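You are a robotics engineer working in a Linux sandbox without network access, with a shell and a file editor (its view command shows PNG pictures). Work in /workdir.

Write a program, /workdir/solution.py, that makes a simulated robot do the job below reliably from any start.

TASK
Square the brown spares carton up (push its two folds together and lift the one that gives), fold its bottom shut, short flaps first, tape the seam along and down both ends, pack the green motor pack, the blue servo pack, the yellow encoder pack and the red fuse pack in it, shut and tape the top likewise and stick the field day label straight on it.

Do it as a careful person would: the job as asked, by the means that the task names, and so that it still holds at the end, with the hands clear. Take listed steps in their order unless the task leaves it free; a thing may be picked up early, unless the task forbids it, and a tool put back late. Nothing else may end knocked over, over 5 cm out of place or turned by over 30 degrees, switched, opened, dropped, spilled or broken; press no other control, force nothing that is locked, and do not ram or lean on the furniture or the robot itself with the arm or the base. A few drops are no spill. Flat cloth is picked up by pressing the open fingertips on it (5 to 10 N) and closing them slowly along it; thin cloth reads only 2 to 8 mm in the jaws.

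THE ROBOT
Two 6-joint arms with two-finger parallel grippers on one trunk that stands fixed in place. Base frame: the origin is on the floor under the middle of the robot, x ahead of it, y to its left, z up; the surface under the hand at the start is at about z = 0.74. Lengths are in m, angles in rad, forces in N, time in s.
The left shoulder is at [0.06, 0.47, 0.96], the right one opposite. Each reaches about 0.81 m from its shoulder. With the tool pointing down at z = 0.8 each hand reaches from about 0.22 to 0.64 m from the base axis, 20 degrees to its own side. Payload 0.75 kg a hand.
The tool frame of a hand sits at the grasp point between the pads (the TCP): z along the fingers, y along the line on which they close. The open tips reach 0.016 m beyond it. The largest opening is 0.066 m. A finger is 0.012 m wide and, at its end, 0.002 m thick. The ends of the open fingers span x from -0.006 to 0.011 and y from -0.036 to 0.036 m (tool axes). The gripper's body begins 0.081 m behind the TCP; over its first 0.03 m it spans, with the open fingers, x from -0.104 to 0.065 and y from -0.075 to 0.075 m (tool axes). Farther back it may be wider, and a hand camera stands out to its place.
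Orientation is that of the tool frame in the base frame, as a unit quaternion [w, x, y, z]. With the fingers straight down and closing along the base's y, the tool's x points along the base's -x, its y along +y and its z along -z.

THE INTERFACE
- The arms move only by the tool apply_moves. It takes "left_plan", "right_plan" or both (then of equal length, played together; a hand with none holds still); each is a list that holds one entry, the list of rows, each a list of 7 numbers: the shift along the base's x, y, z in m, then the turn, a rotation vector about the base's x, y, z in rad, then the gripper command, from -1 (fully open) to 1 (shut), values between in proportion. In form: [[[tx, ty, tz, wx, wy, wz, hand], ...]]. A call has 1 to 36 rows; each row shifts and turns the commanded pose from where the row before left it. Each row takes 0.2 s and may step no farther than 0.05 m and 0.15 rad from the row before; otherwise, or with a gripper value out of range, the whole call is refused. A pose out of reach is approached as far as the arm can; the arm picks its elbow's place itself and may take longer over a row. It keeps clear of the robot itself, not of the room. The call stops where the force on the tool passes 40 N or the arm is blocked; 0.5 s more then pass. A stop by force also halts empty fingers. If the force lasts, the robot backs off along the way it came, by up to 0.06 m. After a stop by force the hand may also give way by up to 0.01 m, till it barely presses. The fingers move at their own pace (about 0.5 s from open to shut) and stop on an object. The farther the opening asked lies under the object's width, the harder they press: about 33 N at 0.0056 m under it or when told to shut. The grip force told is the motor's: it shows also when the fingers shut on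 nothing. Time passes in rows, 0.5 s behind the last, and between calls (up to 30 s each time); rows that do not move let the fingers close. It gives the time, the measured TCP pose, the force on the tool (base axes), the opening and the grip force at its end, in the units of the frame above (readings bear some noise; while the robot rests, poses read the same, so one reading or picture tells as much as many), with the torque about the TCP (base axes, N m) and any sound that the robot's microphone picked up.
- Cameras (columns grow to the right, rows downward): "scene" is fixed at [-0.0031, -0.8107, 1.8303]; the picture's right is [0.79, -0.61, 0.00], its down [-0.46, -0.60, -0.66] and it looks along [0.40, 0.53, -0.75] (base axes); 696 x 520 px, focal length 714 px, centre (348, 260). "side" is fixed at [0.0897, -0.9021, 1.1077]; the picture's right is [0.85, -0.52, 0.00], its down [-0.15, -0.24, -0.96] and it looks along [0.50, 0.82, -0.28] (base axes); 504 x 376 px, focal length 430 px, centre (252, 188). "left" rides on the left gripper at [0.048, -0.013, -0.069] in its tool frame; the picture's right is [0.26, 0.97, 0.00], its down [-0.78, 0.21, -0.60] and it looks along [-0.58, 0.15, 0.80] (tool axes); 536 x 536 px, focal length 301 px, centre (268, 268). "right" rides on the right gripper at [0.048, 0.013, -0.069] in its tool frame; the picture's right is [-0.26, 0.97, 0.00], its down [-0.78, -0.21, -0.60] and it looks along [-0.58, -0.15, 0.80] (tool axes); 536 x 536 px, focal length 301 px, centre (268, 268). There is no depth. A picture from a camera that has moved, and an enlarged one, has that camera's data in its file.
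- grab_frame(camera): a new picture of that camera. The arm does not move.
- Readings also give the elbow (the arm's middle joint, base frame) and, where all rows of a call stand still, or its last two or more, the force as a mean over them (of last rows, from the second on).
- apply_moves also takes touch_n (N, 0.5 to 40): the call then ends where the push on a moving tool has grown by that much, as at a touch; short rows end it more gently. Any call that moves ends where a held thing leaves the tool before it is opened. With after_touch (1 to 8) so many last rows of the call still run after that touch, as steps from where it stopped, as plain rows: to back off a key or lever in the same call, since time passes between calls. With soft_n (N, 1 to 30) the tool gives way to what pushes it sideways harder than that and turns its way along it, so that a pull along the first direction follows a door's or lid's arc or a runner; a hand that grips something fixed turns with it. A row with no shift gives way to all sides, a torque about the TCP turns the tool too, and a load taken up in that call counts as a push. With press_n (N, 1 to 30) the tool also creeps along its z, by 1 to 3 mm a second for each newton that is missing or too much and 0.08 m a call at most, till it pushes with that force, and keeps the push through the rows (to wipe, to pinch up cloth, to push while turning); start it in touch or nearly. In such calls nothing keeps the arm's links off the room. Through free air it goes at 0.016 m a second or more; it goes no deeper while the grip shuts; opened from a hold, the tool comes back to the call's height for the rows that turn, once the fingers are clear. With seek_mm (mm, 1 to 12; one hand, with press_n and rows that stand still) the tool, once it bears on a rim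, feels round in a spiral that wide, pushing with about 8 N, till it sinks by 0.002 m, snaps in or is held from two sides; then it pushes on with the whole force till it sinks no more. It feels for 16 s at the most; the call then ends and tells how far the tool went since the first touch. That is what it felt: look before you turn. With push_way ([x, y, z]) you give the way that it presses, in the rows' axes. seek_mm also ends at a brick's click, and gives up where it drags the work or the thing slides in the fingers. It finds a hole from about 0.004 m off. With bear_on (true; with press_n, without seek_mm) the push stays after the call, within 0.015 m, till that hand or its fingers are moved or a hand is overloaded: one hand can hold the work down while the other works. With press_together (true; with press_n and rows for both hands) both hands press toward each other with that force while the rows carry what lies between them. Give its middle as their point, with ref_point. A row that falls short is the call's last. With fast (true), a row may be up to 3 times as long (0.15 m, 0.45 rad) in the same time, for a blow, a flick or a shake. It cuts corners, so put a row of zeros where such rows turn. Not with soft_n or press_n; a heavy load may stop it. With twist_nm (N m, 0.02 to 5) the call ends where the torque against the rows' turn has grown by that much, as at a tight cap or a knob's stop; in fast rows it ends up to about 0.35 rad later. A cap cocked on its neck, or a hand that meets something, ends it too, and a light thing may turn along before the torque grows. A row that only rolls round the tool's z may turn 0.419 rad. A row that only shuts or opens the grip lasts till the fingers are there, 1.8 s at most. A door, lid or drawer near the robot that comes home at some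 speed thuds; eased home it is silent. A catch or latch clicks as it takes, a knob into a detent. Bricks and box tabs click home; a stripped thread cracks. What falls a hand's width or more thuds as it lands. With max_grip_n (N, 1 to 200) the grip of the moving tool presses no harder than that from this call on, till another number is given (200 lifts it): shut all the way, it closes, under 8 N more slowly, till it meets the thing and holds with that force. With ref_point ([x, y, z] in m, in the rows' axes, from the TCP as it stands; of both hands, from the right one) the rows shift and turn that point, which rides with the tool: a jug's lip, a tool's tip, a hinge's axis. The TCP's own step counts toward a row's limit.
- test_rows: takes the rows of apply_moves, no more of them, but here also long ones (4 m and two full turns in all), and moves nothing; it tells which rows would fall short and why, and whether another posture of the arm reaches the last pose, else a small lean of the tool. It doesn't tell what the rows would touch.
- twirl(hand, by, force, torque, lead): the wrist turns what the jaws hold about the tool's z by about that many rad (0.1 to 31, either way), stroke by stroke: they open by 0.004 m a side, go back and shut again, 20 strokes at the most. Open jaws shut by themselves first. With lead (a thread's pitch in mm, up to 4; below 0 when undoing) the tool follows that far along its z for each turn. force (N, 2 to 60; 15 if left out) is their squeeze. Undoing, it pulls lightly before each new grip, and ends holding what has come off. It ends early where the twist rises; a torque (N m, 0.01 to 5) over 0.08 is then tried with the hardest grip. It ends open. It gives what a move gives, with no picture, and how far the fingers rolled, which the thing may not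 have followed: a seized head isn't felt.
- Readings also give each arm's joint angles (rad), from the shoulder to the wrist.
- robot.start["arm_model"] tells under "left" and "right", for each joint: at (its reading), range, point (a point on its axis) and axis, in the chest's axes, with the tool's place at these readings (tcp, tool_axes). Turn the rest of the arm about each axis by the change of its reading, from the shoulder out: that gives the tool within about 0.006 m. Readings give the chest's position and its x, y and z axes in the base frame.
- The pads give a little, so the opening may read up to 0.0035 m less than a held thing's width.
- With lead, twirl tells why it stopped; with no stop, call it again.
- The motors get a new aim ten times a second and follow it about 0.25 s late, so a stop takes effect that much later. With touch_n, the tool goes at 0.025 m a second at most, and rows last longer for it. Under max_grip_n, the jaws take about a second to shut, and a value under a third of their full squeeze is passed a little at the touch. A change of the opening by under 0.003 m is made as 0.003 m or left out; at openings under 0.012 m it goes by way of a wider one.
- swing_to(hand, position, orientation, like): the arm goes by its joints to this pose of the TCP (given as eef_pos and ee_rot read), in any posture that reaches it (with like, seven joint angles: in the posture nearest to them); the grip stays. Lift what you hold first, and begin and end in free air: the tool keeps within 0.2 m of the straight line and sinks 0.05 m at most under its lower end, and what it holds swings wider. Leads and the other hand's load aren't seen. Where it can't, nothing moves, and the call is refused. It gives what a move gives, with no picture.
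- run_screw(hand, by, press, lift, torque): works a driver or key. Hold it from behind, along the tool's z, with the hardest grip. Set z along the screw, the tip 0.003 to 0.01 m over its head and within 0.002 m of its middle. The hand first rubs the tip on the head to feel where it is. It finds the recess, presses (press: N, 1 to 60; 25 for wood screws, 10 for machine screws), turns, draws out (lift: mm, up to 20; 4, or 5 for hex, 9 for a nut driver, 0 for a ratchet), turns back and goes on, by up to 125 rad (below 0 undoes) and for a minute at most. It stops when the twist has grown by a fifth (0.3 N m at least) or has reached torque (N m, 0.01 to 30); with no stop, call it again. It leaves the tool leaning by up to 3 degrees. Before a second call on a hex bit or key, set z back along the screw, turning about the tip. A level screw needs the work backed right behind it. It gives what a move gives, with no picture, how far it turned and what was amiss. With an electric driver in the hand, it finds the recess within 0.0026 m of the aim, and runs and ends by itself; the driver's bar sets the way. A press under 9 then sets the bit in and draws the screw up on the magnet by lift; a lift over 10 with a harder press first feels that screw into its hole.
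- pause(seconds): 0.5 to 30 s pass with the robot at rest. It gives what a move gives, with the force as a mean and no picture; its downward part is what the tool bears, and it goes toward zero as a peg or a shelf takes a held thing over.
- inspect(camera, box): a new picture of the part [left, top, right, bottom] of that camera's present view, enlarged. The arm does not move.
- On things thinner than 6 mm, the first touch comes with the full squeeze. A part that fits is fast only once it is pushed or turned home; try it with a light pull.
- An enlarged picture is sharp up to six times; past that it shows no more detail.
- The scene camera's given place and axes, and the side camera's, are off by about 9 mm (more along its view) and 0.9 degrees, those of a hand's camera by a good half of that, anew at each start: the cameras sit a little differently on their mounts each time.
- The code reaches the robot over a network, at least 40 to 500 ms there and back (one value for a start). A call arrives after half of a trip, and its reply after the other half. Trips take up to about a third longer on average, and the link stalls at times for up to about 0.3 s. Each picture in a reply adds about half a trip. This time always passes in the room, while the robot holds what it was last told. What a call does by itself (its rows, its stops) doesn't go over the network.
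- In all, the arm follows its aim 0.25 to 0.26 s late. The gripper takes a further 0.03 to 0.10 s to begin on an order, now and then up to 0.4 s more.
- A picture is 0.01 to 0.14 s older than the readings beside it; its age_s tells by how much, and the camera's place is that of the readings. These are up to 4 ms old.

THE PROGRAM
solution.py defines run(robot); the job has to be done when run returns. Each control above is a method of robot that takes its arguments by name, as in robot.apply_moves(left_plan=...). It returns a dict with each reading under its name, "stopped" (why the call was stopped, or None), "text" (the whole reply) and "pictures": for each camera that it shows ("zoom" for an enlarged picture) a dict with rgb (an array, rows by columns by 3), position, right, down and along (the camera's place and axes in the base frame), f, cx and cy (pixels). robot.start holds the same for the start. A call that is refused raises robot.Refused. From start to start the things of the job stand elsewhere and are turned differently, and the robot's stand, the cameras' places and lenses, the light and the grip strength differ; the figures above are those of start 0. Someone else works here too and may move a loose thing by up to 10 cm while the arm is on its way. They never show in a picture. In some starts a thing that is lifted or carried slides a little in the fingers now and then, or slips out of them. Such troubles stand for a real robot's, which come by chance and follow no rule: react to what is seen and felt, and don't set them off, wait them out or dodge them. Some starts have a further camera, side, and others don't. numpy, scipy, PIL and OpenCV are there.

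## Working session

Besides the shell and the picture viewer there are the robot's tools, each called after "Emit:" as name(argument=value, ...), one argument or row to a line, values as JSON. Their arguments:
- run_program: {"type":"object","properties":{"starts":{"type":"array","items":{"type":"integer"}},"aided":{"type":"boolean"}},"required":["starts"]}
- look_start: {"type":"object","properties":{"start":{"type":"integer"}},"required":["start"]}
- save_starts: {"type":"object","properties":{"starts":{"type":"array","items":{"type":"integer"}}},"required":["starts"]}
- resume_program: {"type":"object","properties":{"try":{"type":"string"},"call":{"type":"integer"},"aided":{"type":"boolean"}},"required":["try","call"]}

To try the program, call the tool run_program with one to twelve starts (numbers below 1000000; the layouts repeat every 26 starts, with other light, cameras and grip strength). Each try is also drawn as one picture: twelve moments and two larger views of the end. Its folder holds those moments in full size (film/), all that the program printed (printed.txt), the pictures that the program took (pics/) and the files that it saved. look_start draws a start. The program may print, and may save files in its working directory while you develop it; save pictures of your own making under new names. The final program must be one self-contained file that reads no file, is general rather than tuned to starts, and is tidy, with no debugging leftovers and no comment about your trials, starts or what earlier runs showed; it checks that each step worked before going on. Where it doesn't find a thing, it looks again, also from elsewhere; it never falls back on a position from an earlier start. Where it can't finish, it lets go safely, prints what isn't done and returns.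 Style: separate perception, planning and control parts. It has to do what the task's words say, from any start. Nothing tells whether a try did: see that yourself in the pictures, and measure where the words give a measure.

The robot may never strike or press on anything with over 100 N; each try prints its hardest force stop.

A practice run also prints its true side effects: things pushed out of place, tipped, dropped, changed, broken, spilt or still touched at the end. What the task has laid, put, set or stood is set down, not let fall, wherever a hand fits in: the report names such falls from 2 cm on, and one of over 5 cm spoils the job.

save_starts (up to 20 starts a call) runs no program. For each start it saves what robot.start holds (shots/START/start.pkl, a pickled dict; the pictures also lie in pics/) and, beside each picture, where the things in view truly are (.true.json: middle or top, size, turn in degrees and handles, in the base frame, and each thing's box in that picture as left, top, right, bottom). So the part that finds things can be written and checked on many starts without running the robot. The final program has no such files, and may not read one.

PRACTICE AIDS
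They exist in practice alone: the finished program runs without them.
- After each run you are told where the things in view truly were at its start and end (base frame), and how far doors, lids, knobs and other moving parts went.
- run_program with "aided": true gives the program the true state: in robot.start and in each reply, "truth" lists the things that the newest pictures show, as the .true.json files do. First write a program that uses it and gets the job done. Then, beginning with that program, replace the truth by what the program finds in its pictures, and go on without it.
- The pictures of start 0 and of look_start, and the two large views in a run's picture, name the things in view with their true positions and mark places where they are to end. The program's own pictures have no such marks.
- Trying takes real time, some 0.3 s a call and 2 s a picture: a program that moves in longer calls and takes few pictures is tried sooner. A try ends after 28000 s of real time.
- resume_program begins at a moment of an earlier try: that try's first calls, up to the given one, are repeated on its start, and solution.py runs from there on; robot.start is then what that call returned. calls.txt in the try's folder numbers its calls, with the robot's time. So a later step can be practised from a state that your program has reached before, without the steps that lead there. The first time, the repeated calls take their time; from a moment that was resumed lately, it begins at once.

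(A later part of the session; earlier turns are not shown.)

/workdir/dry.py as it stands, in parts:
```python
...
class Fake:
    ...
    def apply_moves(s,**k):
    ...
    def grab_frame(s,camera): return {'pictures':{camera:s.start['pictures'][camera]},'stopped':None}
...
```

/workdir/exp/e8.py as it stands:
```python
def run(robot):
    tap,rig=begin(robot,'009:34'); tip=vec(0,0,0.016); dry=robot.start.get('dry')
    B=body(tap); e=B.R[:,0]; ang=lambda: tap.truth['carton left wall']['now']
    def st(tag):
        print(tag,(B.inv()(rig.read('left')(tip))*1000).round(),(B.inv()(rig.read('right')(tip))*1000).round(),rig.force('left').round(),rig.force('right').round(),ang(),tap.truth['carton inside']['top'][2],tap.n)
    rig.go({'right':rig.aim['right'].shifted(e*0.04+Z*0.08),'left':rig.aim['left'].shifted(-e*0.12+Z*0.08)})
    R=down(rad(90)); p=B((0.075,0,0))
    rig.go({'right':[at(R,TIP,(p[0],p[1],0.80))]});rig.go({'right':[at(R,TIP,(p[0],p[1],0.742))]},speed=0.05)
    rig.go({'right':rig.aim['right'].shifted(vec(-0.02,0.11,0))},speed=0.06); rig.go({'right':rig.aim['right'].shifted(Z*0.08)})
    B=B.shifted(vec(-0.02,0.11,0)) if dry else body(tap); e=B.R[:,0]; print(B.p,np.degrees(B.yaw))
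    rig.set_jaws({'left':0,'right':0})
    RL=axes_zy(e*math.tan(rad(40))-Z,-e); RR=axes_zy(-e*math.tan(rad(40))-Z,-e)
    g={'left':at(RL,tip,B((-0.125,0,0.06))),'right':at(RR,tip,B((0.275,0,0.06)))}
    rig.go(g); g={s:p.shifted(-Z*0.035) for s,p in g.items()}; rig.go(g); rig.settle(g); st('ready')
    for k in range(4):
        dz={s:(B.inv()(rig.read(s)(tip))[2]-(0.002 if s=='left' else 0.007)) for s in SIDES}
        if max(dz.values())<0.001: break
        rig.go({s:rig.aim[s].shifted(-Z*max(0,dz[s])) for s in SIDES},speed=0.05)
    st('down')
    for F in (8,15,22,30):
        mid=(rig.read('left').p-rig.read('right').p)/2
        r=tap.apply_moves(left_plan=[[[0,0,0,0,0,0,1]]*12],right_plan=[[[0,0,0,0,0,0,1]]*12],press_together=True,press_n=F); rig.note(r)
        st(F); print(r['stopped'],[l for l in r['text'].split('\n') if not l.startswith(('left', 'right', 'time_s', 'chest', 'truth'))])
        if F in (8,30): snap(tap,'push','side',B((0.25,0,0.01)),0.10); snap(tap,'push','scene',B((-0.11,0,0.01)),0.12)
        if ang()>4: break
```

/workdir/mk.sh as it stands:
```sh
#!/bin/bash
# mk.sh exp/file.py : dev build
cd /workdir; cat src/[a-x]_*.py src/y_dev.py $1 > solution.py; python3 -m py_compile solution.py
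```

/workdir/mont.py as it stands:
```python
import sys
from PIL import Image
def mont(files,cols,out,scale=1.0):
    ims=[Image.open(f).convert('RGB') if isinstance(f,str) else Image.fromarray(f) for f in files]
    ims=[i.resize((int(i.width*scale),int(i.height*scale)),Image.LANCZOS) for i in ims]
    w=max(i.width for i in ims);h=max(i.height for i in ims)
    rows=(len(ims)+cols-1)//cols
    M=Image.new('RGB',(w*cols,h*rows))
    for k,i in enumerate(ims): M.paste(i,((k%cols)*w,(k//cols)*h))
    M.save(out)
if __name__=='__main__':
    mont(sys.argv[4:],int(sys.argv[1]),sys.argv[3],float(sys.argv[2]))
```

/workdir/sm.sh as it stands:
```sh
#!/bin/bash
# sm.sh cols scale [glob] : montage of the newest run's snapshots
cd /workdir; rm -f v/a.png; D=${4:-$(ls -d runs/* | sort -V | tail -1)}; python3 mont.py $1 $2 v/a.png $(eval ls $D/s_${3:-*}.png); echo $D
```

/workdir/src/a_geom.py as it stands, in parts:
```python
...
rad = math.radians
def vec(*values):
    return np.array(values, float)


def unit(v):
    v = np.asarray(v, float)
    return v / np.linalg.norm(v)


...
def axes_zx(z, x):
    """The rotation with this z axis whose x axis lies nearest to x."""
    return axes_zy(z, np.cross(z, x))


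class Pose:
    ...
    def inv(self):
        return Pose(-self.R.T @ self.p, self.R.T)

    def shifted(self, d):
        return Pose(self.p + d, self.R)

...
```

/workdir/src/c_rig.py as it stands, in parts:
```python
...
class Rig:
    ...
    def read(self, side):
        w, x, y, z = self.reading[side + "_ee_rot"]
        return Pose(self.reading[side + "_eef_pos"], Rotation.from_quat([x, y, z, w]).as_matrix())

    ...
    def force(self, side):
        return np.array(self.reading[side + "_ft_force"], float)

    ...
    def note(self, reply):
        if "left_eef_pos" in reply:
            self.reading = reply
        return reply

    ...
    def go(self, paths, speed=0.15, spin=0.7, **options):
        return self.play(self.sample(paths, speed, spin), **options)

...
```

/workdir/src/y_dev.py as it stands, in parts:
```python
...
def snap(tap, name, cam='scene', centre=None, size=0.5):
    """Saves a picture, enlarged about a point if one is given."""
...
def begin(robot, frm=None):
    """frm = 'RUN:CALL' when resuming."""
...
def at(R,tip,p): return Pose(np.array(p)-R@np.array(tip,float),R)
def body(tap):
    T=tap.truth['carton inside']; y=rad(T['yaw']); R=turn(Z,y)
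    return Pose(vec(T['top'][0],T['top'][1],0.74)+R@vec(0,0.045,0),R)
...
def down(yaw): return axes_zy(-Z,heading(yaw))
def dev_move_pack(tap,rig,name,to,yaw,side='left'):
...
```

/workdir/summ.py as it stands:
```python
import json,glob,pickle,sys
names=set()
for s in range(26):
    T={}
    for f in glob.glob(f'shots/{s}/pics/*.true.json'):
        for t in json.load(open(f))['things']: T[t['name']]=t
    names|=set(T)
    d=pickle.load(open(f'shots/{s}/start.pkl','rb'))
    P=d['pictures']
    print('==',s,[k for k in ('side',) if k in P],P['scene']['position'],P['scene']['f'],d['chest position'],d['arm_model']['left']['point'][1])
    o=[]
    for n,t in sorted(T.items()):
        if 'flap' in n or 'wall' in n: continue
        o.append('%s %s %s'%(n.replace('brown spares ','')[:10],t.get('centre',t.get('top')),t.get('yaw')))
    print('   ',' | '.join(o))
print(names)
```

Emit:
resume_program(
  try="009_start25",
  call=34,
  aided=true,
)

```text
start 25: the program ran to its end; ended at 82 s after 22 calls; force stops 1, the hardest at 42 N; side effects: sp carton right is still touched; sp carton back is still touched; picture: runs/015_start25/film.png
truly, at the start (base frame, m): green motor pack middle [0.439, 0.077, 0.76], turned -136.0 degrees; brown spares carton inside top [0.475, -0.175, 0.818], turned -90.0 degrees; blue servo pack middle [0.533, 0.196, 0.757], turned -100.0 degrees; yellow encoder pack middle [0.448, 0.231, 0.759], turned -25.0 degrees; red fuse pack middle [0.541, 0.092, 0.752], turned -51.0 degrees; field day label middle [0.625, 0.07, 0.815], turned -90.0 degrees; brown spares carton left bottom flap middle [0.435, -0.14, 0.748], turned to 0.0 degrees (shut 90.0, open 0.0); brown spares carton front bottom flap middle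 [0.431, -0.175, 0.742], turned to 0.0 degrees (shut 90.0, open 0.0); brown spares carton left wall middle [0.52, -0.14, 0.748], turned to 2.0 degrees (shut 90.0, open 0.0); brown spares carton back bottom flap middle [0.431, -0.325, 0.751], turned to 0.0 degrees (shut 90.0, open 0.0); brown spares carton right bottom flap middle [0.435, -0.36, 0.744], turned to -0.0 degrees (shut 90.0, open 0.0); brown spares carton back wall middle [0.52, -0.325, 0.751], turned to 178.0 degrees (shut 90.0, open 0.0); brown spares carton left top flap middle [0.605, -0.14, 0.748], turned to 0.0 degrees (shut 90.0, open 0.0); brown spares carton front top flap middle [0.609, -0.175, 0.742], turned to 0.0 degrees (shut 90.0, open 0.0); brown spares carton right wall middle [0.52, -0.36, 0.744], turned to 2.0 degrees (shut 90.0, open 0.0)
truly, at the end (base frame, m): brown spares carton middle [0.483, 0.136, 0.745], turned -97.0 degrees; green motor pack middle [0.42, 0.341, 0.76], turned -177.0 degrees; brown spares carton inside top [0.439, 0.14, 0.822], turned -97.0 degrees; blue servo pack middle [0.545, 0.27, 0.757], turned -97.0 degrees; yellow encoder pack middle [0.464, 0.274, 0.759], turned -7.0 degrees; red fuse pack middle [0.517, 0.321, 0.752], turned 14.0 degrees; field day label middle [0.625, 0.07, 0.815], turned -90.0 degrees; brown spares carton right wall middle [0.459, -0.047, 0.742], turned to 2.0 degrees (shut 90.0, open 0.0); brown spares carton back wall middle [0.464, -0.013, 0.75], turned to 178.0 degrees (shut 90.0, open 0.0); brown spares carton right bottom flap middle [0.375, -0.036, 0.742], turned to 0.2 degrees (shut 90.0, open 0.0); brown spares carton back top flap middle [0.552, -0.024, 0.75], turned to 0.0 degrees (shut 90.0, open 0.0); brown spares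 carton back bottom flap middle [0.376, -0.001, 0.75], turned to 0.0 degrees (shut 90.0, open 0.0); brown spares carton front top flap middle [0.571, 0.125, 0.745], turned to -0.0 degrees (shut 90.0, open 0.0); brown spares carton front bottom flap middle [0.395, 0.148, 0.745], turned to 0.2 degrees (shut 90.0, open 0.0); label feeder middle [0.661, 0.07, 0.777], turned -90.0 degrees; brown spares carton left wall middle [0.488, 0.171, 0.752], turned to 2.0 degrees (shut 90.0, open 0.0)
truly, parts that move: brown spares carton left bottom flap turns from 90 (shut) to 0 (open) degrees: 0 at the start, 0 to 0 on the way, 0 at the end; brown spares carton front bottom flap turns from 90 (shut) to 0 (open) degrees: 0 at the start, 0 to 0.2 on the way, 0.2 at the end; brown spares carton left wall turns from 90 (shut) to 0 (open) degrees: 2 at the start, 2 to 2 on the way, 2 at the end; brown spares carton back bottom flap turns from 90 (shut) to 0 (open) degrees: 0 at the start, 0 to 0 on the way, 0 at the end; brown spares carton right bottom flap turns from 90 (shut) to 0 (open) degrees: -0 at the start, -0 to 0.2 on the way, 0.2 at the end; brown spares carton back wall turns from 90 (shut) to 0 (open) degrees: 178 at the start, 178 to 178 on the way, 178 at the end; brown spares carton left top flap turns from 90 (shut) to 0 (open) degrees: 0 at the start, 0 to 0 on the way, 0 at the end; brown spares carton front top flap turns from 90 (shut) to 0 (open) degrees: 0 at the start, 0 to 0.2 on the way, -0 at the end
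[ 0.443 -0.037  0.74 ] -89.99999999999999
ready [-124.    1.   24.] [276.   1.  25.] [ 1. -1.  1.] [-2.  0.  2.] 2.0 0.818 44
down [-114.   20.   24.] [275.  -0.   6.] [-5.  4. 22.] [1. 0. 0.] 2.0 0.818 48
8 [-87.  15.   5.] [247.   1.   7.] [-4.  3.  3.] [-3. -2.  1.] 2.0 0.818 49
None ['stops so far: 1, the hardest at 42 N']
15 [-44.  23.   7.] [205.   7.   6.] [-2.  5.  5.] [-3. -6.  2.] 2.0 0.818 52
None ['stops so far: 1, the hardest at 42 N']
22 [20. 29.  7.] [141.  11.   2.] [-2.  5.  5.] [-4. -6.  2.] 2.0 0.821 53
None ['stops so far: 1, the hardest at 42 N']
30 [74. 18.  3.] [84. 11.  0.] [-5.  6.  5.] [-2. -3. -0.] 2.0 0.822 54
None ['stops so far: 1, the hardest at 42 N']
```

```bash
cd /workdir && tail -12 runs/015_start25/log.txt | cut -c1-330; ./sm.sh 2 0.8
```

```text
45 apply_moves [('l', 3), ('r', 3)] {} t=67.9 stop=None | l p[0.4467, 0.0967, 0.7698] f[-7.9, 5.7, 22.1] m[2.25, 0.02, 0.51] g0.0/25.9 | r p[0.4422, -0.3227, 0.7608] f[-2.8, -0.5, 1.4] m[0.06, 0.08, 0.06] g0.0/23.6
46 apply_moves [('l', 2), ('r', 2)] {} t=68.9 stop=None | l p[0.4534, 0.0925, 0.7721] f[-10.9, 9.2, 35.9] m[3.56, 0.11, 0.89] g0.0/25.9 | r p[0.4428, -0.3228, 0.7585] f[-3.7, 0.1, 1.6] m[0.03, 0.04, 0.09] g0.0/22.4
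47 apply_moves [('l', 2), ('r', 2)] {} t=69.7 stop=stopped in row 2 (left hand): the force on the tool passed its limit at 42 N (the readings are from after the stop); the commanded pose is now the measured one | l p[0.4577, 0.0905, 0.774] f[1.7, -1.3, 4.9] m[0.77, -0.02, 0.26] g0.0/0.1 | r p[0.443, -0.3228, 0.7584] f[1.0, 0.0, 
48 apply_moves [('l', 3), ('r', 3)] {} t=70.9 stop=None | l p[0.4624, 0.0883, 0.7757] f[-4.9, 4.3, 21.7] m[2.25, 0.12, 0.3] g0.0/0.0 | r p[0.4429, -0.3228, 0.7584] f[0.8, 0.0, 0.5] m[0.02, 0.08, 0.07] g0.0/24.1 || stops so far: 1, the hardest at 42 N
49 apply_moves [('l', 12), ('r', 12)] {'press_together': True, 'press_n': 8} t=73.8 stop=None | l p[0.457, 0.0612, 0.7565] f[-3.6, 3.1, 2.9] m[-0.05, 0.07, -0.05] g0.0/0.1 | r p[0.4441, -0.2938, 0.7591] f[-2.7, -1.6, 1.2] m[0.07, 0.02, 0.05] g0.0/23.0 || stops so far: 1, the hardest at 42 N
50 inspect [] {'camera': 'side', 'box': [259, 246, 305, 281]} t=73.8 stop=None
51 inspect [] {'camera': 'scene', 'box': [225, 219, 286, 265]} t=73.8 stop=None
52 apply_moves [('l', 12), ('r', 12)] {'press_together': True, 'press_n': 15} t=77.0 stop=None | l p[0.4649, 0.0176, 0.7588] f[-2.4, 5.2, 4.6] m[0.0, 0.1, -0.06] g0.0/0.1 | r p[0.4497, -0.2521, 0.7588] f[-3.2, -5.8, 1.8] m[0.03, 0.03, 0.08] g0.0/23.0 || stops so far: 1, the hardest at 42 N
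53 apply_moves [('l', 12), ('r', 12)] {'press_together': True, 'press_n': 22} t=79.9 stop=None | l p[0.4708, -0.0465, 0.7588] f[-2.2, 5.0, 5.1] m[-0.05, 0.0, 0.04] g0.0/0.0 | r p[0.4539, -0.1877, 0.7548] f[-4.4, -6.2, 1.5] m[0.13, 0.02, 0.05] g0.0/22.9 || stops so far: 1, the hardest at 42 N
54 apply_moves [('l', 12), ('r', 12)] {'press_together': True, 'press_n': 30} t=82.3 stop=None | l p[0.4599, -0.1003, 0.7547] f[-4.7, 6.0, 4.8] m[-0.05, 0.02, 0.02] g0.0/0.0 | r p[0.4535, -0.1309, 0.7529] f[-2.5, -3.3, -0.2] m[0.12, 0.05, 0.03] g0.0/23.3 || stops so far: 1, the hardest at 42 N
55 inspect [] {'camera': 'side', 'box': [259, 246, 305, 281]} t=82.3 stop=None
56 inspect [] {'camera': 'scene', 'box': [225, 219, 286, 265]} t=82.3 stop=None
runs/015_start25
```

View /workdir/v/a.png

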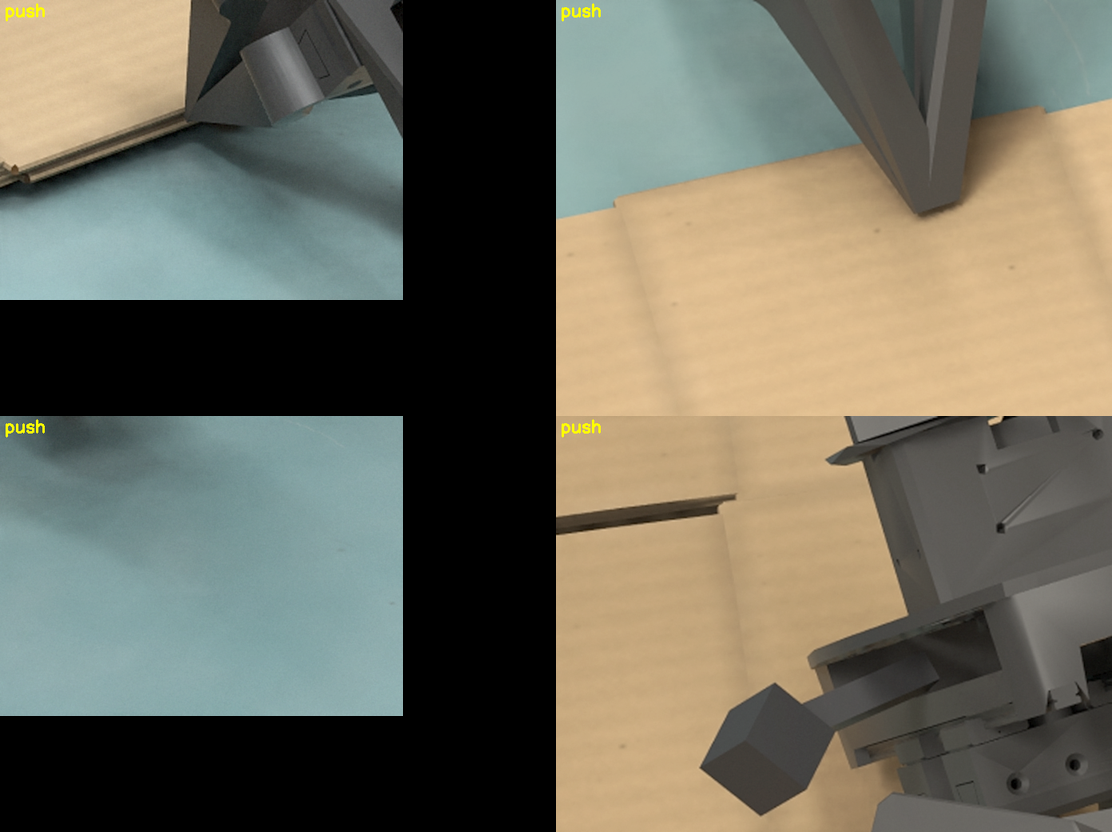

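View /workdir/shots/25/pics/000_scene.png

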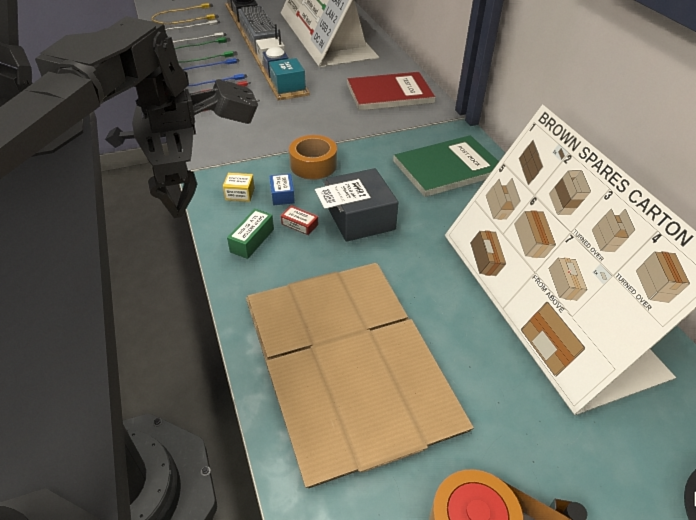

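```bash
cd /workdir && ls shots/25/pics; python3 summ.py | cut -c1-220
```

```text
000_left.json
000_left.png
000_left.true.json
000_right.json
000_right.png
000_right.true.json
000_scene.json
000_scene.png
000_scene.true.json
000_side.json
000_side.png
000_side.true.json
== 0 ['side'] [-0.0031 -0.8107  1.8303] 714.3 [-0.0001, 0.0001, 0.96] [0.06, 0.47, 0.0]
    blue servo [0.516, -0.033, 0.757] 90.0 | carton ins [0.482, -0.208, 0.818] -84.0 | field day  [0.581, 0.077, 0.815] -91.0 | green moto [0.368, -0.038, 0.76] -35.0 | label feed [0.617, 0.076, 0.777] -91.0 | red fuse p
== 1 ['side'] [ 0.3835 -0.7159  1.5282] 597.7 [0.0001, -0.0001, 0.96] [0.06, 0.47, 0.0]
    blue servo [0.413, 0.015, 0.757] 4.0 | carton [0.507, -0.142, 0.742] -87.0 | carton ins [0.463, -0.144, 0.818] -87.0 | field day  [0.644, 0.137, 0.815] -95.0 | green moto [0.399, 0.133, 0.76] -77.0 | label feed [0.68
== 2 ['side'] [0.1394 0.6182 1.3301] 666.1 [-0.0001, -0.0001, 0.96] [0.06, 0.47, 0.0]
    blue servo [0.48, 0.187, 0.757] -167.0 | carton [0.419, -0.161, 0.742] -74.0 | carton ins [0.376, -0.173, 0.818] -74.0 | field day  [0.604, 0.054, 0.815] -55.0 | green moto [0.448, 0.062, 0.76] -99.0 | red fuse p [0.
== 3 ['side'] [ 0.2037 -0.81    1.5428] 559.8 [0.0001, 0.0, 0.9602] [0.06, 0.47, 0.0]
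    blue servo [0.48, 0.024, 0.757] -17.0 | carton [0.514, -0.243, 0.742] -111.0 | carton ins [0.472, -0.227, 0.818] -111.0 | field day  [0.576, 0.003, 0.815] -75.0 | green moto [0.454, -0.068, 0.76] 173.0 | red fuse p [
== 4 ['side'] [ 0.7226 -1.0446  1.8044] 699.9 [0.0001, -0.0001, 0.9601] [0.06, 0.47, 0.0]
    blue servo [0.44, -0.06, 0.757] 81.0 | carton [0.477, -0.269, 0.742] -110.0 | carton ins [0.435, -0.254, 0.818] -110.0 | field day  [0.581, -0.025, 0.815] -64.0 | green moto [0.358, 0.073, 0.76] 117.0 | red fuse p [0
== 5 ['side'] [ 0.4061 -0.7867  1.5704] 519.0 [0.0, 0.0, 0.96] [0.06, 0.47, 0.0]
    blue servo [0.394, -0.002, 0.757] 76.0 | carton [0.435, -0.276, 0.742] -90.0 | carton ins [0.39, -0.276, 0.818] -90.0 | field day  [0.635, -0.144, 0.815] -86.0 | green moto [0.366, -0.109, 0.76] -2.0 | red fuse p [0.
== 6 ['side'] [ 0.1446 -1.0123  1.782 ] 714.3 [-0.0001, -0.0001, 0.9599] [0.06, 0.47, 0.0]
    blue servo [0.445, 0.026, 0.757] -83.0 | carton [0.426, -0.277, 0.742] -113.0 | carton ins [0.385, -0.26, 0.818] -113.0 | field day  [0.564, -0.006, 0.815] -91.0 | green moto [0.315, -0.064, 0.76] -116.0 | label feed
== 7 ['side'] [ 0.2133 -0.8501  1.8165] 714.3 [0.0, -0.0, 0.9599] [0.06, 0.47, 0.0]
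    blue servo [0.505, 0.034, 0.757] -89.0 | carton [0.471, -0.182, 0.742] -105.0 | carton ins [0.428, -0.17, 0.818] -105.0 | field day  [0.611, 0.081, 0.815] -119.0 | green moto [0.359, -0.016, 0.76] -7.0 | red fuse p [
== 8 ['side'] [ 0.1181 -0.7586  1.4372] 633.6 [-0.0001, -0.0, 0.9599] [0.06, 0.47, 0.0]
    blue servo [0.58, -0.101, 0.757] 53.0 | carton [0.383, -0.287, 0.742] -7.0 | carton ins [0.377, -0.331, 0.818] -7.0 | field day  [0.501, 0.013, 0.815] -90.0 | green moto [0.329, 0.038, 0.76] -167.0 | red fuse p [0.40
== 9 ['side'] [-0.034   0.266   1.5725] 664.4 [-0.0001, 0.0001, 0.9601] [0.06, 0.47, 0.0]
    blue servo [0.452, -0.125, 0.757] -175.0 | carton [0.47, -0.275, 0.742] -90.0 | carton ins [0.425, -0.275, 0.818] -90.0 | field day  [0.575, -0.03, 0.815] -90.0 | green moto [0.338, 0.01, 0.76] -12.0 | red fuse p [0.
== 10 ['side'] [ 0.0546 -1.2779  2.0045] 714.3 [0.0, -0.0001, 0.9599] [0.06, 0.47, 0.0]
    blue servo [0.506, 0.005, 0.757] -121.0 | carton [0.421, -0.178, 0.742] -99.0 | carton ins [0.377, -0.17, 0.818] -99.0 | field day  [0.592, 0.051, 0.815] -87.0 | green moto [0.389, 0.022, 0.76] -56.0 | red fuse p [0.
== 11 ['side'] [-0.016   0.4044  1.5065] 651.2 [0.0, 0.0001, 0.9599] [0.06, 0.47, 0.0]
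    blue servo [0.375, 0.181, 0.757] -74.0 | carton [0.374, -0.148, 0.742] -86.0 | carton ins [0.33, -0.151, 0.818] -86.0 | field day  [0.58, 0.079, 0.815] -87.0 | green moto [0.437, 0.055, 0.76] -91.0 | label feed [0.61
== 12 ['side'] [0.523  0.6955 1.3979] 561.4 [0.0003, -0.0, 0.96] [0.06, 0.47, 0.0]
    blue servo [0.494, 0.073, 0.757] 157.0 | carton [0.406, -0.107, 0.742] -96.0 | carton ins [0.361, -0.102, 0.818] -96.0 | field day  [0.583, 0.187, 0.815] -77.0 | green moto [0.362, 0.069, 0.76] -13.0 | label feed [0.
== 13 ['side'] [ 0.3738 -0.9994  1.406 ] 577.5 [0.0, -0.0, 0.9602] [0.06, 0.47, 0.0]
    blue servo [0.343, -0.109, 0.757] -13.0 | carton ins [0.488, -0.206, 0.818] -145.0 | field day  [0.59, -0.005, 0.815] -73.0 | green moto [0.353, 0.005, 0.76] -99.0 | red fuse p [0.465, 0.024, 0.752] 93.0 | yellow enc
== 14 ['side'] [-0.0555 -1.0527  1.6521] 714.3 [0.0, -0.0, 0.9601] [0.06, 0.47, 0.0]
    blue servo [0.438, -0.101, 0.757] -41.0 | carton [0.509, -0.284, 0.742] -68.0 | carton ins [0.467, -0.301, 0.818] -68.0 | field day  [0.608, -0.044, 0.815] -76.0 | green moto [0.335, -0.013, 0.76] -90.0 | red fuse p 
== 15 ['side'] [ 0.0338 -1.0163  2.2894] 714.3 [0.0001, 0.0001, 0.9601] [0.06, 0.47, 0.0]
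    blue servo [0.451, 0.054, 0.757] -174.0 | carton ins [0.451, -0.144, 0.818] -90.0 | field day  [0.597, 0.104, 0.815] -89.0 | green moto [0.463, 0.279, 0.76] 97.0 | red fuse p [0.338, 0.136, 0.752] -7.0 | yellow enc [
== 16 ['side'] [ 0.1111 -1.0069  1.5962] 714.3 [-0.0001, -0.0001, 0.96] [0.06, 0.47, 0.0]
    blue servo [0.433, 0.135, 0.757] -76.0 | carton [0.532, -0.171, 0.742] -94.0 | carton ins [0.488, -0.169, 0.818] -94.0 | field day  [0.602, 0.095, 0.815] -94.0 | green moto [0.437, 0.044, 0.76] -178.0 | red fuse p [0
== 17 ['side'] [ 0.2195 -0.8253  1.5058] 552.4 [-0.0003, 0.0001, 0.9601] [0.06, 0.47, 0.0]
    blue servo [0.486, -0.05, 0.757] -49.0 | carton [0.453, -0.259, 0.742] -30.0 | carton ins [0.431, -0.298, 0.818] -30.0 | field day  [0.614, -0.103, 0.815] -92.0 | green moto [0.363, 0.013, 0.76] 78.0 | parcel tap [0.
== 18 ['side'] [ 0.1767 -0.7461  1.3878] 582.6 [0.0001, 0.0001, 0.9599] [0.06, 0.47, 0.0]
    blue servo [0.509, 0.184, 0.757] -130.0 | carton [0.379, -0.094, 0.742] -84.0 | carton ins [0.334, -0.099, 0.818] -84.0 | field day  [0.625, 0.146, 0.815] -60.0 | green moto [0.364, 0.105, 0.76] 169.0 | red fuse p [0
== 19 ['side'] [ 0.2046 -0.8008  1.4285] 610.2 [0.0001, 0.0002, 0.96] [0.06, 0.47, 0.0]
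    blue servo [0.506, 0.203, 0.757] -9.0 | carton [0.462, -0.107, 0.742] -84.0 | carton ins [0.418, -0.111, 0.818] -84.0 | field day  [0.619, 0.088, 0.815] -93.0 | green moto [0.49, 0.08, 0.76] 39.0 | red fuse p [0.397,
== 20 ['side'] [ 0.0775 -0.7868  1.4097] 653.7 [0.0002, 0.0, 0.96] [0.06, 0.47, 0.0]
    blue servo [0.452, 0.02, 0.757] -148.0 | carton [0.383, -0.21, 0.742] -86.0 | carton ins [0.338, -0.213, 0.818] -86.0 | field day  [0.551, 0.03, 0.815] -87.0 | green moto [0.455, 0.154, 0.76] -75.0 | red fuse p [0.34
== 21 ['side'] [ 0.3527 -0.8751  1.5755] 612.6 [0.0001, -0.0001, 0.96] [0.06, 0.47, 0.0]
    blue servo [0.427, -0.064, 0.757] -66.0 | carton [0.428, -0.251, 0.742] -80.0 | carton ins [0.384, -0.259, 0.818] -80.0 | field day  [0.623, -0.036, 0.815] -61.0 | green moto [0.353, 0.039, 0.76] -168.0 | red fuse p 
== 22 ['side'] [ 0.146  -1.1893  1.6621] 714.3 [0.0001, -0.0001, 0.9599] [0.06, 0.47, 0.0]
    blue servo [0.532, -0.054, 0.757] 105.0 | carton [0.454, -0.288, 0.742] -68.0 | carton ins [0.413, -0.305, 0.818] -68.0 | field day  [0.624, -0.149, 0.815] -69.0 | green moto [0.326, -0.073, 0.76] 98.0 | red fuse p [
== 23 ['side'] [ 0.2444 -0.7498  1.455 ] 624.0 [0.0001, -0.0001, 0.9601] [0.06, 0.47, 0.0]
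    blue servo [0.481, -0.013, 0.757] 179.0 | carton [0.47, -0.175, 0.742] -90.0 | carton ins [0.425, -0.175, 0.818] -90.0 | field day  [0.575, 0.07, 0.815] -90.0 | green moto [0.353, 0.119, 0.76] -57.0 | red fuse p [0.4
== 24 ['side'] [ 0.1602 -0.725   1.531 ] 612.1 [-0.0, 0.0001, 0.9599] [0.06, 0.47, 0.0]
    blue servo [0.451, 0.077, 0.757] 84.0 | carton [0.484, -0.228, 0.742] -121.0 | carton ins [0.446, -0.205, 0.818] -121.0 | field day  [0.593, 0.065, 0.815] -72.0 | green moto [0.374, 0.03, 0.76] -94.0 | red fuse p [0.
== 25 ['side'] [ 0.3366 -0.7381  1.5042] 554.4 [0.0002, -0.0001, 0.9602] [0.06, 0.47, 0.0]
    blue servo [0.533, 0.196, 0.757] -100.0 | carton ins [0.475, -0.175, 0.818] -90.0 | field day  [0.625, 0.07, 0.815] -90.0 | green moto [0.439, 0.077, 0.76] -136.0 | red fuse p [0.541, 0.092, 0.752] -51.0 | yellow enc
{'brown spares carton', 'brown spares carton front top flap', 'red fuse pack', 'brown spares carton inside', 'brown spares carton left bottom flap', 'brown spares carton left wall', 'parcel tape roll', 'brown spares cart
```

```bash
cd /workdir && python3 - <<'E'
s=open('exp/e8.py').read()
s=s.replace("    R=down(rad(90)); p=B((0.075,0,0))","    dev_move_pack(tap,rig,'yellow encoder pack',(0.41,0.42),0)\n    dev_move_pack(tap,rig,'blue servo pack',(0.50,0.39),0)\n    R=down(rad(90)); p=B((0.075,0,0))")
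s=s.replace("print(B.p,np.degrees(B.yaw))","print(B.p,np.degrees(B.yaw),tap.n)")
s=s.replace("snap(tap,'push','scene',B((-0.11,0,0.01)),0.12)","snap(tap,'push','side',B((-0.11,0,0.01)),0.15)")
open('exp/e8.py','w').write(s)
E
./mk.sh exp/e8.py && python3 dry.py 009:34
```

```text
dry ok, t=103
```

Emit:
resume_program(
  try="009_start25",
  call=34,
  aided=true,
)

```text
start 25: the program ran to its end; ended at 114 s after 43 calls; force stops 0; side effects: sp carton right is still touched; sp carton back is still touched; picture: runs/016_start25/film.png
truly, at the start (base frame, m): green motor pack middle [0.439, 0.077, 0.76], turned -136.0 degrees; brown spares carton inside top [0.475, -0.175, 0.818], turned -90.0 degrees; blue servo pack middle [0.533, 0.196, 0.757], turned -100.0 degrees; yellow encoder pack middle [0.448, 0.231, 0.759], turned -25.0 degrees; red fuse pack middle [0.541, 0.092, 0.752], turned -51.0 degrees; field day label middle [0.625, 0.07, 0.815], turned -90.0 degrees; brown spares carton left bottom flap middle [0.435, -0.14, 0.748], turned to 0.0 degrees (shut 90.0, open 0.0); brown spares carton front bottom flap middle [0.431, -0.175, 0.742], turned to 0.0 degrees (shut 90.0, open 0.0); brown spares carton left wall middle [0.52, -0.14, 0.748], turned to 2.0 degrees (shut 90.0, open 0.0); brown spares carton back bottom flap middle [0.431, -0.325, 0.751], turned to 0.0 degrees (shut 90.0, open 0.0); brown spares carton right bottom flap middle [0.435, -0.36, 0.744], turned to -0.0 degrees (shut 90.0, open 0.0); brown spares carton back wall middle [0.52, -0.325, 0.751], turned to 178.0 degrees (shut 90.0, open 0.0); brown spares carton left top flap middle [0.605, -0.14, 0.748], turned to 0.0 degrees (shut 90.0, open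 0.0); brown spares carton front top flap middle [0.609, -0.175, 0.742], turned to 0.0 degrees (shut 90.0, open 0.0); brown spares carton right wall middle [0.52, -0.36, 0.744], turned to 2.0 degrees (shut 90.0, open 0.0)
truly, at the end (base frame, m): brown spares carton middle [0.482, 0.133, 0.743], turned -99.0 degrees; green motor pack middle [0.42, 0.34, 0.76], turned -177.0 degrees; brown spares carton inside top [0.438, 0.139, 0.82], turned -99.0 degrees; blue servo pack middle [0.498, 0.378, 0.774], turned -173.0 degrees; yellow encoder pack middle [0.402, 0.409, 0.759], turned 1.0 degrees; red fuse pack middle [0.516, 0.284, 0.752], turned 6.0 degrees; field day label middle [0.625, 0.07, 0.815], turned -90.0 degrees; brown spares carton right wall middle [0.453, -0.05, 0.743], turned to 2.0 degrees (shut 90.0, open 0.0); brown spares carton back wall middle [0.458, -0.015, 0.75], turned to 178.0 degrees (shut 90.0, open 0.0); brown spares carton back top flap middle [0.546, -0.03, 0.75], turned to 0.0 degrees (shut 90.0, open 0.0); brown spares carton right bottom flap middle [0.369, -0.036, 0.744], turned to 0.1 degrees (shut 90.0, open 0.0); brown spares carton back bottom flap middle [0.371, -0.001, 0.75], turned to 0.0 degrees (shut 90.0, open 0.0); brown spares carton front top flap middle [0.57, 0.118, 0.743], turned to 0.0 degrees (shut 90.0, open 0.0); brown spares carton front bottom flap middle [0.395, 0.147, 0.743], turned to 0.2 degrees (shut 90.0, open 0.0); label feeder middle [0.661, 0.07, 0.777], turned -90.0 degrees; brown spares carton left wall middle [0.488, 0.167, 0.75], turned to 2.0 degrees (shut 90.0, open 0.0)
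truly, parts that move: brown spares carton left bottom flap turns from 90 (shut) to 0 (open) degrees: 0 at the start, 0 to 0 on the way, 0 at the end; brown spares carton front bottom flap turns from 90 (shut) to 0 (open) degrees: 0 at the start, 0 to 0.2 on the way, 0.2 at the end; brown spares carton left wall turns from 90 (shut) to 0 (open) degrees: 2 at the start, 2 to 2 on the way, 2 at the end; brown spares carton back bottom flap turns from 90 (shut) to 0 (open) degrees: 0 at the start, 0 to 0 on the way, 0 at the end; brown spares carton right bottom flap turns from 90 (shut) to 0 (open) degrees: -0 at the start, -0 to 0.1 on the way, 0.1 at the end; brown spares carton back wall turns from 90 (shut) to 0 (open) degrees: 178 at the start, 178 to 178 on the way, 178 at the end; brown spares carton left top flap turns from 90 (shut) to 0 (open) degrees: 0 at the start, 0 to 0 on the way, 0 at the end; brown spares carton front top flap turns from 90 (shut) to 0 (open) degrees: 0 at the start, 0 to 0.3 on the way, 0 at the end
yellow encoder pack |l p[0.446 0.231 0.763] e[-10.  -9.   2.] r[ 1.  1. -1.] f[-1.  1.  4.] g48.5
blue servo pack |l p[0.534 0.197 0.766] e[-9. -7. -1.] r[-0.  1. -1.] f[ 2. -1.  9.] g46.4
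[ 0.442 -0.036  0.74 ] -89.99999999999999 61
ready [-126.   -2.   23.] [275.   0.  24.] [-1. -0.  0.] [-2. -0.  0.] 2.0 0.818 67
down [-127.   -5.    2.] [275.  -1.   7.] [-2.  2.  3.] [-3. -1.  2.] 2.0 0.818 69
8 [-104.    6.    2.] [256.   5.   5.] [-4.  7.  6.] [-3. -7.  2.] 2.0 0.818 70
None []
15 [-60.  11.   6.] [212.   5.   5.] [-2.  5.  6.] [-3. -6.  3.] 2.0 0.818 73
None []
22 [-0. 23.  7.] [152.   8.   0.] [-3.  8.  9.] [-2. -7. -1.] 2.0 0.818 74
None []
30 [64. 17.  4.] [87.  9. -2.] [-2.  5.  5.] [ -4. -10.   2.] 2.0 0.82 75
None []
```

```bash
cd /workdir && ./sm.sh 2 1.0 '00[12]*'
```

```text
runs/016_start25
```

View /workdir/v/a.png

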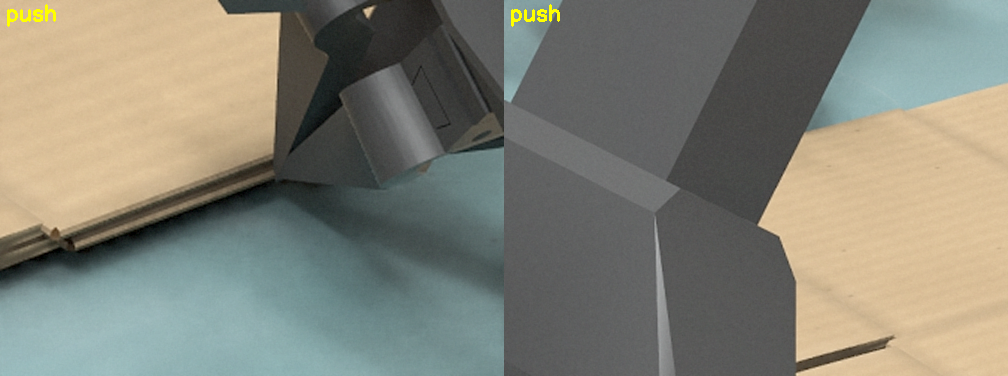

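```bash
cd /workdir && cat > exp/e9.py <<'E'
def run(robot):
    tap,rig=begin(robot,'016:69'); tip=vec(0,0,0.016); dry=robot.start.get('dry')
    B=body(tap); e=B.R[:,0]; ang=lambda: tap.truth['carton left wall']['now']
    def st(tag):
        print(tag,(B.inv()(rig.read('left')(tip))*1000).round(),(B.inv()(rig.read('right')(tip))*1000).round(),rig.force('left').round(),rig.force('right').round(),ang(),tap.truth['carton inside']['top'],tap.n)
    rig.go({'left':rig.aim['left'].shifted(-Z*0.010)},speed=0.03); st('pre')
    for F in (8,15,22,30):
        r=tap.apply_moves(left_plan=[[[0,0,0,0,0,0,1]]*12],right_plan=[[[0,0,0,0,0,0,1]]*12],press_together=True,press_n=F); rig.note(r)
        st(F); print(r['stopped'],[l for l in r['text'].split('\n') if not l.startswith(('left', 'right', 'time_s', 'chest', 'truth'))])
        if F in (15,30): snap(tap,'push','side',B((0.25,0,0.01)),0.10); snap(tap,'push','scene',B((-0.11,0,0.01)),0.15)
        if ang()>4 or B.inv()(rig.read('left')(tip))[0]>-0.06: break
E
./mk.sh exp/e9.py && python3 dry.py 016:69
```

```text
dry ok, t=114
```

Emit:
resume_program(
  try="016_start25",
  call=69,
  aided=true,
)

```text
start 25: the program ran to its end; ended at 113 s after 9 calls; force stops 0; side effects: sp carton is still touched; picture: runs/017_start25/film.png
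truly, at the start (base frame, m): green motor pack middle [0.439, 0.077, 0.76], turned -136.0 degrees; brown spares carton inside top [0.475, -0.175, 0.818], turned -90.0 degrees; blue servo pack middle [0.533, 0.196, 0.757], turned -100.0 degrees; yellow encoder pack middle [0.448, 0.231, 0.759], turned -25.0 degrees; red fuse pack middle [0.541, 0.092, 0.752], turned -51.0 degrees; field day label middle [0.625, 0.07, 0.815], turned -90.0 degrees; brown spares carton left bottom flap middle [0.435, -0.14, 0.748], turned to 0.0 degrees (shut 90.0, open 0.0); brown spares carton front bottom flap middle [0.431, -0.175, 0.742], turned to 0.0 degrees (shut 90.0, open 0.0); brown spares carton left wall middle [0.52, -0.14, 0.748], turned to 2.0 degrees (shut 90.0, open 0.0); brown spares carton back bottom flap middle [0.431, -0.325, 0.751], turned to 0.0 degrees (shut 90.0, open 0.0); brown spares carton right bottom flap middle [0.435, -0.36, 0.744], turned to -0.0 degrees (shut 90.0, open 0.0); brown spares carton back wall middle [0.52, -0.325, 0.751], turned to 178.0 degrees (shut 90.0, open 0.0); brown spares carton left top flap middle [0.605, -0.14, 0.748], turned to 0.0 degrees (shut 90.0, open 0.0); brown spares carton front top flap middle [0.609, -0.175, 0.742], turned to 0.0 degrees (shut 90.0, open 0.0); brown spares carton right wall middle [0.52, -0.36, 0.744], turned to 2.0 degrees (shut 90.0, open 0.0)
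truly, at the end (base frame, m): brown spares carton middle [0.476, -0.041, 0.742], turned -93.0 degrees; green motor pack middle [0.42, 0.34, 0.76], turned -177.0 degrees; brown spares carton inside top [0.431, -0.04, 0.819], turned -93.0 degrees; blue servo pack middle [0.498, 0.378, 0.774], turned -173.0 degrees; yellow encoder pack middle [0.402, 0.409, 0.759], turned 1.0 degrees; red fuse pack middle [0.516, 0.284, 0.752], turned 6.0 degrees; field day label middle [0.625, 0.07, 0.815], turned -90.0 degrees; brown spares carton right wall middle [0.467, -0.227, 0.744], turned to 2.0 degrees (shut 90.0, open 0.0); brown spares carton left wall middle [0.478, -0.006, 0.749], turned to 2.0 degrees (shut 90.0, open 0.0); brown spares carton left top flap middle [0.562, -0.01, 0.749], turned to 0.0 degrees (shut 90.0, open 0.0); brown spares carton right top flap middle [0.552, -0.23, 0.744], turned to -0.0 degrees (shut 90.0, open 0.0); brown spares carton back wall middle [0.469, -0.191, 0.751], turned to 178.0 degrees (shut 90.0, open 0.0); brown spares carton right bottom flap middle [0.382, -0.222, 0.744], turned to -0.0 degrees (shut 90.0, open 0.0); brown spares carton left bottom flap middle [0.393, -0.002, 0.749], turned to 0.0 degrees (shut 90.0, open 0.0); brown spares carton front top flap middle [0.565, -0.046, 0.742], turned to 0.1 degrees (shut 90.0, open 0.0); brown spares carton back top flap middle [0.557, -0.195, 0.751], turned to 0.0 degrees (shut 90.0, open 0.0)
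truly, parts that move: brown spares carton left bottom flap turns from 90 (shut) to 0 (open) degrees: 0 at the start, 0 to 0 on the way, 0 at the end; brown spares carton front bottom flap turns from 90 (shut) to 0 (open) degrees: 0 at the start, 0 to 0.1 on the way, 0.1 at the end; brown spares carton left wall turns from 90 (shut) to 0 (open) degrees: 2 at the start, 2 to 2 on the way, 2 at the end; brown spares carton back bottom flap turns from 90 (shut) to 0 (open) degrees: 0 at the start, 0 to 0 on the way, 0 at the end; brown spares carton right bottom flap turns from 90 (shut) to 0 (open) degrees: -0 at the start, -0 to -0 on the way, -0 at the end; brown spares carton back wall turns from 90 (shut) to 0 (open) degrees: 178 at the start, 178 to 178 on the way, 178 at the end; brown spares carton left top flap turns from 90 (shut) to 0 (open) degrees: 0 at the start, 0 to 0 on the way, 0 at the end; brown spares carton front top flap turns from 90 (shut) to 0 (open) degrees: 0 at the start, 0 to 0.1 on the way, 0.1 at the end
pre [-127.   -5.   -4.] [275.  -0.   6.] [-8.  6. 10.] [-3.  0.  2.] 2.0 [0.397, -0.036, 0.818] 70
8 [-114.    6.   -4.] [255.   0.   5.] [-4.  6.  9.] [-2.  0.  2.] 2.0 [0.397, -0.036, 0.818] 71
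None []
15 [-106.   22.   -4.] [257.  11.   3.] [-6. 17. 11.] [ -4. -14.   6.] 2.0 [0.408, -0.037, 0.819] 72
None []
22 [-103.   38.   -5.] [259.  19.  -0.] [-6. 23. 13.] [ -5. -22.   4.] 2.0 [0.422, -0.04, 0.819] 75
None []
30 [-102.   48.   -4.] [259.  25.  -0.] [ 2. -1.  2.] [ 0.  1. -0.] 2.0 [0.431, -0.04, 0.819] 76
stopped in row 5 (right hand): the arm was blocked; the commanded pose is now the measured one ['stops so far: 1', 'stopped in row 5 (right hand): the arm was blocked; the commanded pose is now the measured one']
```

```bash
cd /workdir && cat >> src/y_dev.py <<'E'


CAM_P = {'left': vec(0.048, -0.013, -0.069), 'right': vec(0.048, 0.013, -0.069)}
CAM_A = {'left': unit(vec(-0.58, 0.15, 0.80)), 'right': unit(vec(-0.58, -0.15, 0.80))}
def hsnap(tap, name, side, centre, size):
    """Hand camera, enlarged about a point."""
    c = tap.grab_frame(camera=side)['pictures'][side]; tap.cams = dict(tap.cams); tap.cams[side] = c
    return snap(tap, name, side, centre, size)
E
cat > exp/e10.py <<'E'
def run(robot):
    tap,rig=begin(robot,'016:61'); tip=vec(0,0,0.016); dry=robot.start.get('dry')
    B=body(tap); e=B.R[:,0]; f=B.R[:,1]
    snap(tap,'slot','side',B((0.04,-0.1,0.005)),0.08)
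    snap(tap,'fold','side',B((0.26,-0.05,0.005)),0.06)
    R=axes_zx(-Z+0.6*f,-f)
    rig.go({'right':at(R,tip,B((0.285,-0.07,0.08)))}); rig.go({'right':at(R,tip,B((0.285,-0.07,0.015)))})
    hsnap(tap,'fold','right',B((0.26,-0.048,0.008)),0.04)
    rig.go({'right':[at(R,tip,B((0.285,-0.07,0.08))),at(R,tip,B((0.2,-0.07,0.08)))]})
    R=axes_zx(-Z+0.6*f-0.4*e,-f)
    rig.go({'right':at(R,tip,B((0.1,-0.13,0.05)))})
    hsnap(tap,'slot','right',B((0.04,-0.12,0.008)),0.06)
E
./mk.sh exp/e10.py && python3 dry.py 016:61
```

```text
dry ok, t=98
```

Emit:
resume_program(
  try="016_start25",
  call=61,
  aided=true,
)

```text
start 25: the program ran to its end; ended at 99 s after 10 calls; force stops 0; side effects: none; picture: runs/018_start25/film.png
truly, at the start (base frame, m): green motor pack middle [0.439, 0.077, 0.76], turned -136.0 degrees; brown spares carton inside top [0.475, -0.175, 0.818], turned -90.0 degrees; blue servo pack middle [0.533, 0.196, 0.757], turned -100.0 degrees; yellow encoder pack middle [0.448, 0.231, 0.759], turned -25.0 degrees; red fuse pack middle [0.541, 0.092, 0.752], turned -51.0 degrees; field day label middle [0.625, 0.07, 0.815], turned -90.0 degrees; brown spares carton left bottom flap middle [0.435, -0.14, 0.748], turned to 0.0 degrees (shut 90.0, open 0.0); brown spares carton front bottom flap middle [0.431, -0.175, 0.742], turned to 0.0 degrees (shut 90.0, open 0.0); brown spares carton left wall middle [0.52, -0.14, 0.748], turned to 2.0 degrees (shut 90.0, open 0.0); brown spares carton back bottom flap middle [0.431, -0.325, 0.751], turned to 0.0 degrees (shut 90.0, open 0.0); brown spares carton right bottom flap middle [0.435, -0.36, 0.744], turned to -0.0 degrees (shut 90.0, open 0.0); brown spares carton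 back wall middle [0.52, -0.325, 0.751], turned to 178.0 degrees (shut 90.0, open 0.0); brown spares carton left top flap middle [0.605, -0.14, 0.748], turned to 0.0 degrees (shut 90.0, open 0.0); brown spares carton front top flap middle [0.609, -0.175, 0.742], turned to 0.0 degrees (shut 90.0, open 0.0); brown spares carton right wall middle [0.52, -0.36, 0.744], turned to 2.0 degrees (shut 90.0, open 0.0)
truly, at the end (base frame, m): brown spares carton middle [0.441, -0.036, 0.742], turned -90.0 degrees; green motor pack middle [0.42, 0.34, 0.76], turned -177.0 degrees; brown spares carton inside top [0.397, -0.036, 0.818], turned -90.0 degrees; blue servo pack middle [0.497, 0.378, 0.774], turned -173.0 degrees; yellow encoder pack middle [0.402, 0.409, 0.759], turned 3.0 degrees; red fuse pack middle [0.516, 0.284, 0.752], turned 6.0 degrees; field day label middle [0.625, 0.07, 0.815], turned -90.0 degrees; brown spares carton back bottom flap middle [0.353, -0.186, 0.751], turned to 0.0 degrees (shut 90.0, open 0.0); brown spares carton right bottom flap middle [0.357, -0.221, 0.744], turned to -0.0 degrees (shut 90.0, open 0.0); brown spares carton front bottom flap middle [0.353, -0.036, 0.742], turned to 0.1 degrees (shut 90.0, open 0.0); brown spares carton back wall middle [0.442, -0.186, 0.751], turned to 178.0 degrees (shut 90.0, open 0.0); brown spares carton left bottom flap middle [0.356, -0.001, 0.748], turned to 0.0 degrees (shut 90.0, open 0.0); brown spares carton right wall middle [0.442, -0.221, 0.744], turned to 2.0 degrees (shut 90.0, open 0.0); parcel tape roll middle [0.63, 0.28, 0.764], turned 90.0 degrees; brown spares carton left wall middle [0.441, -0.001, 0.748], turned to 2.0 degrees (shut 90.0, open 0.0); brown spares carton back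 top flap middle [0.531, -0.186, 0.751], turned to 0.0 degrees (shut 90.0, open 0.0)
truly, parts that move: brown spares carton left bottom flap turns from 90 (shut) to 0 (open) degrees: 0 at the start, 0 to 0 on the way, 0 at the end; brown spares carton front bottom flap turns from 90 (shut) to 0 (open) degrees: 0 at the start, 0 to 0.1 on the way, 0.1 at the end; brown spares carton left wall turns from 90 (shut) to 0 (open) degrees: 2 at the start, 2 to 2 on the way, 2 at the end; brown spares carton back bottom flap turns from 90 (shut) to 0 (open) degrees: 0 at the start, 0 to 0 on the way, 0 at the end; brown spares carton right bottom flap turns from 90 (shut) to 0 (open) degrees: -0 at the start, -0 to -0 on the way, -0 at the end; brown spares carton back wall turns from 90 (shut) to 0 (open) degrees: 178 at the start, 178 to 178 on the way, 178 at the end; brown spares carton left top flap turns from 90 (shut) to 0 (open) degrees: 0 at the start, 0 to 0 on the way, 0 at the end; brown spares carton front top flap turns from 90 (shut) to 0 (open) degrees: 0 at the start, 0 to 0.1 on the way, 0.1 at the end
```

```bash
cd /workdir && ./sm.sh 2 1.2
```

```text
runs/018_start25
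```

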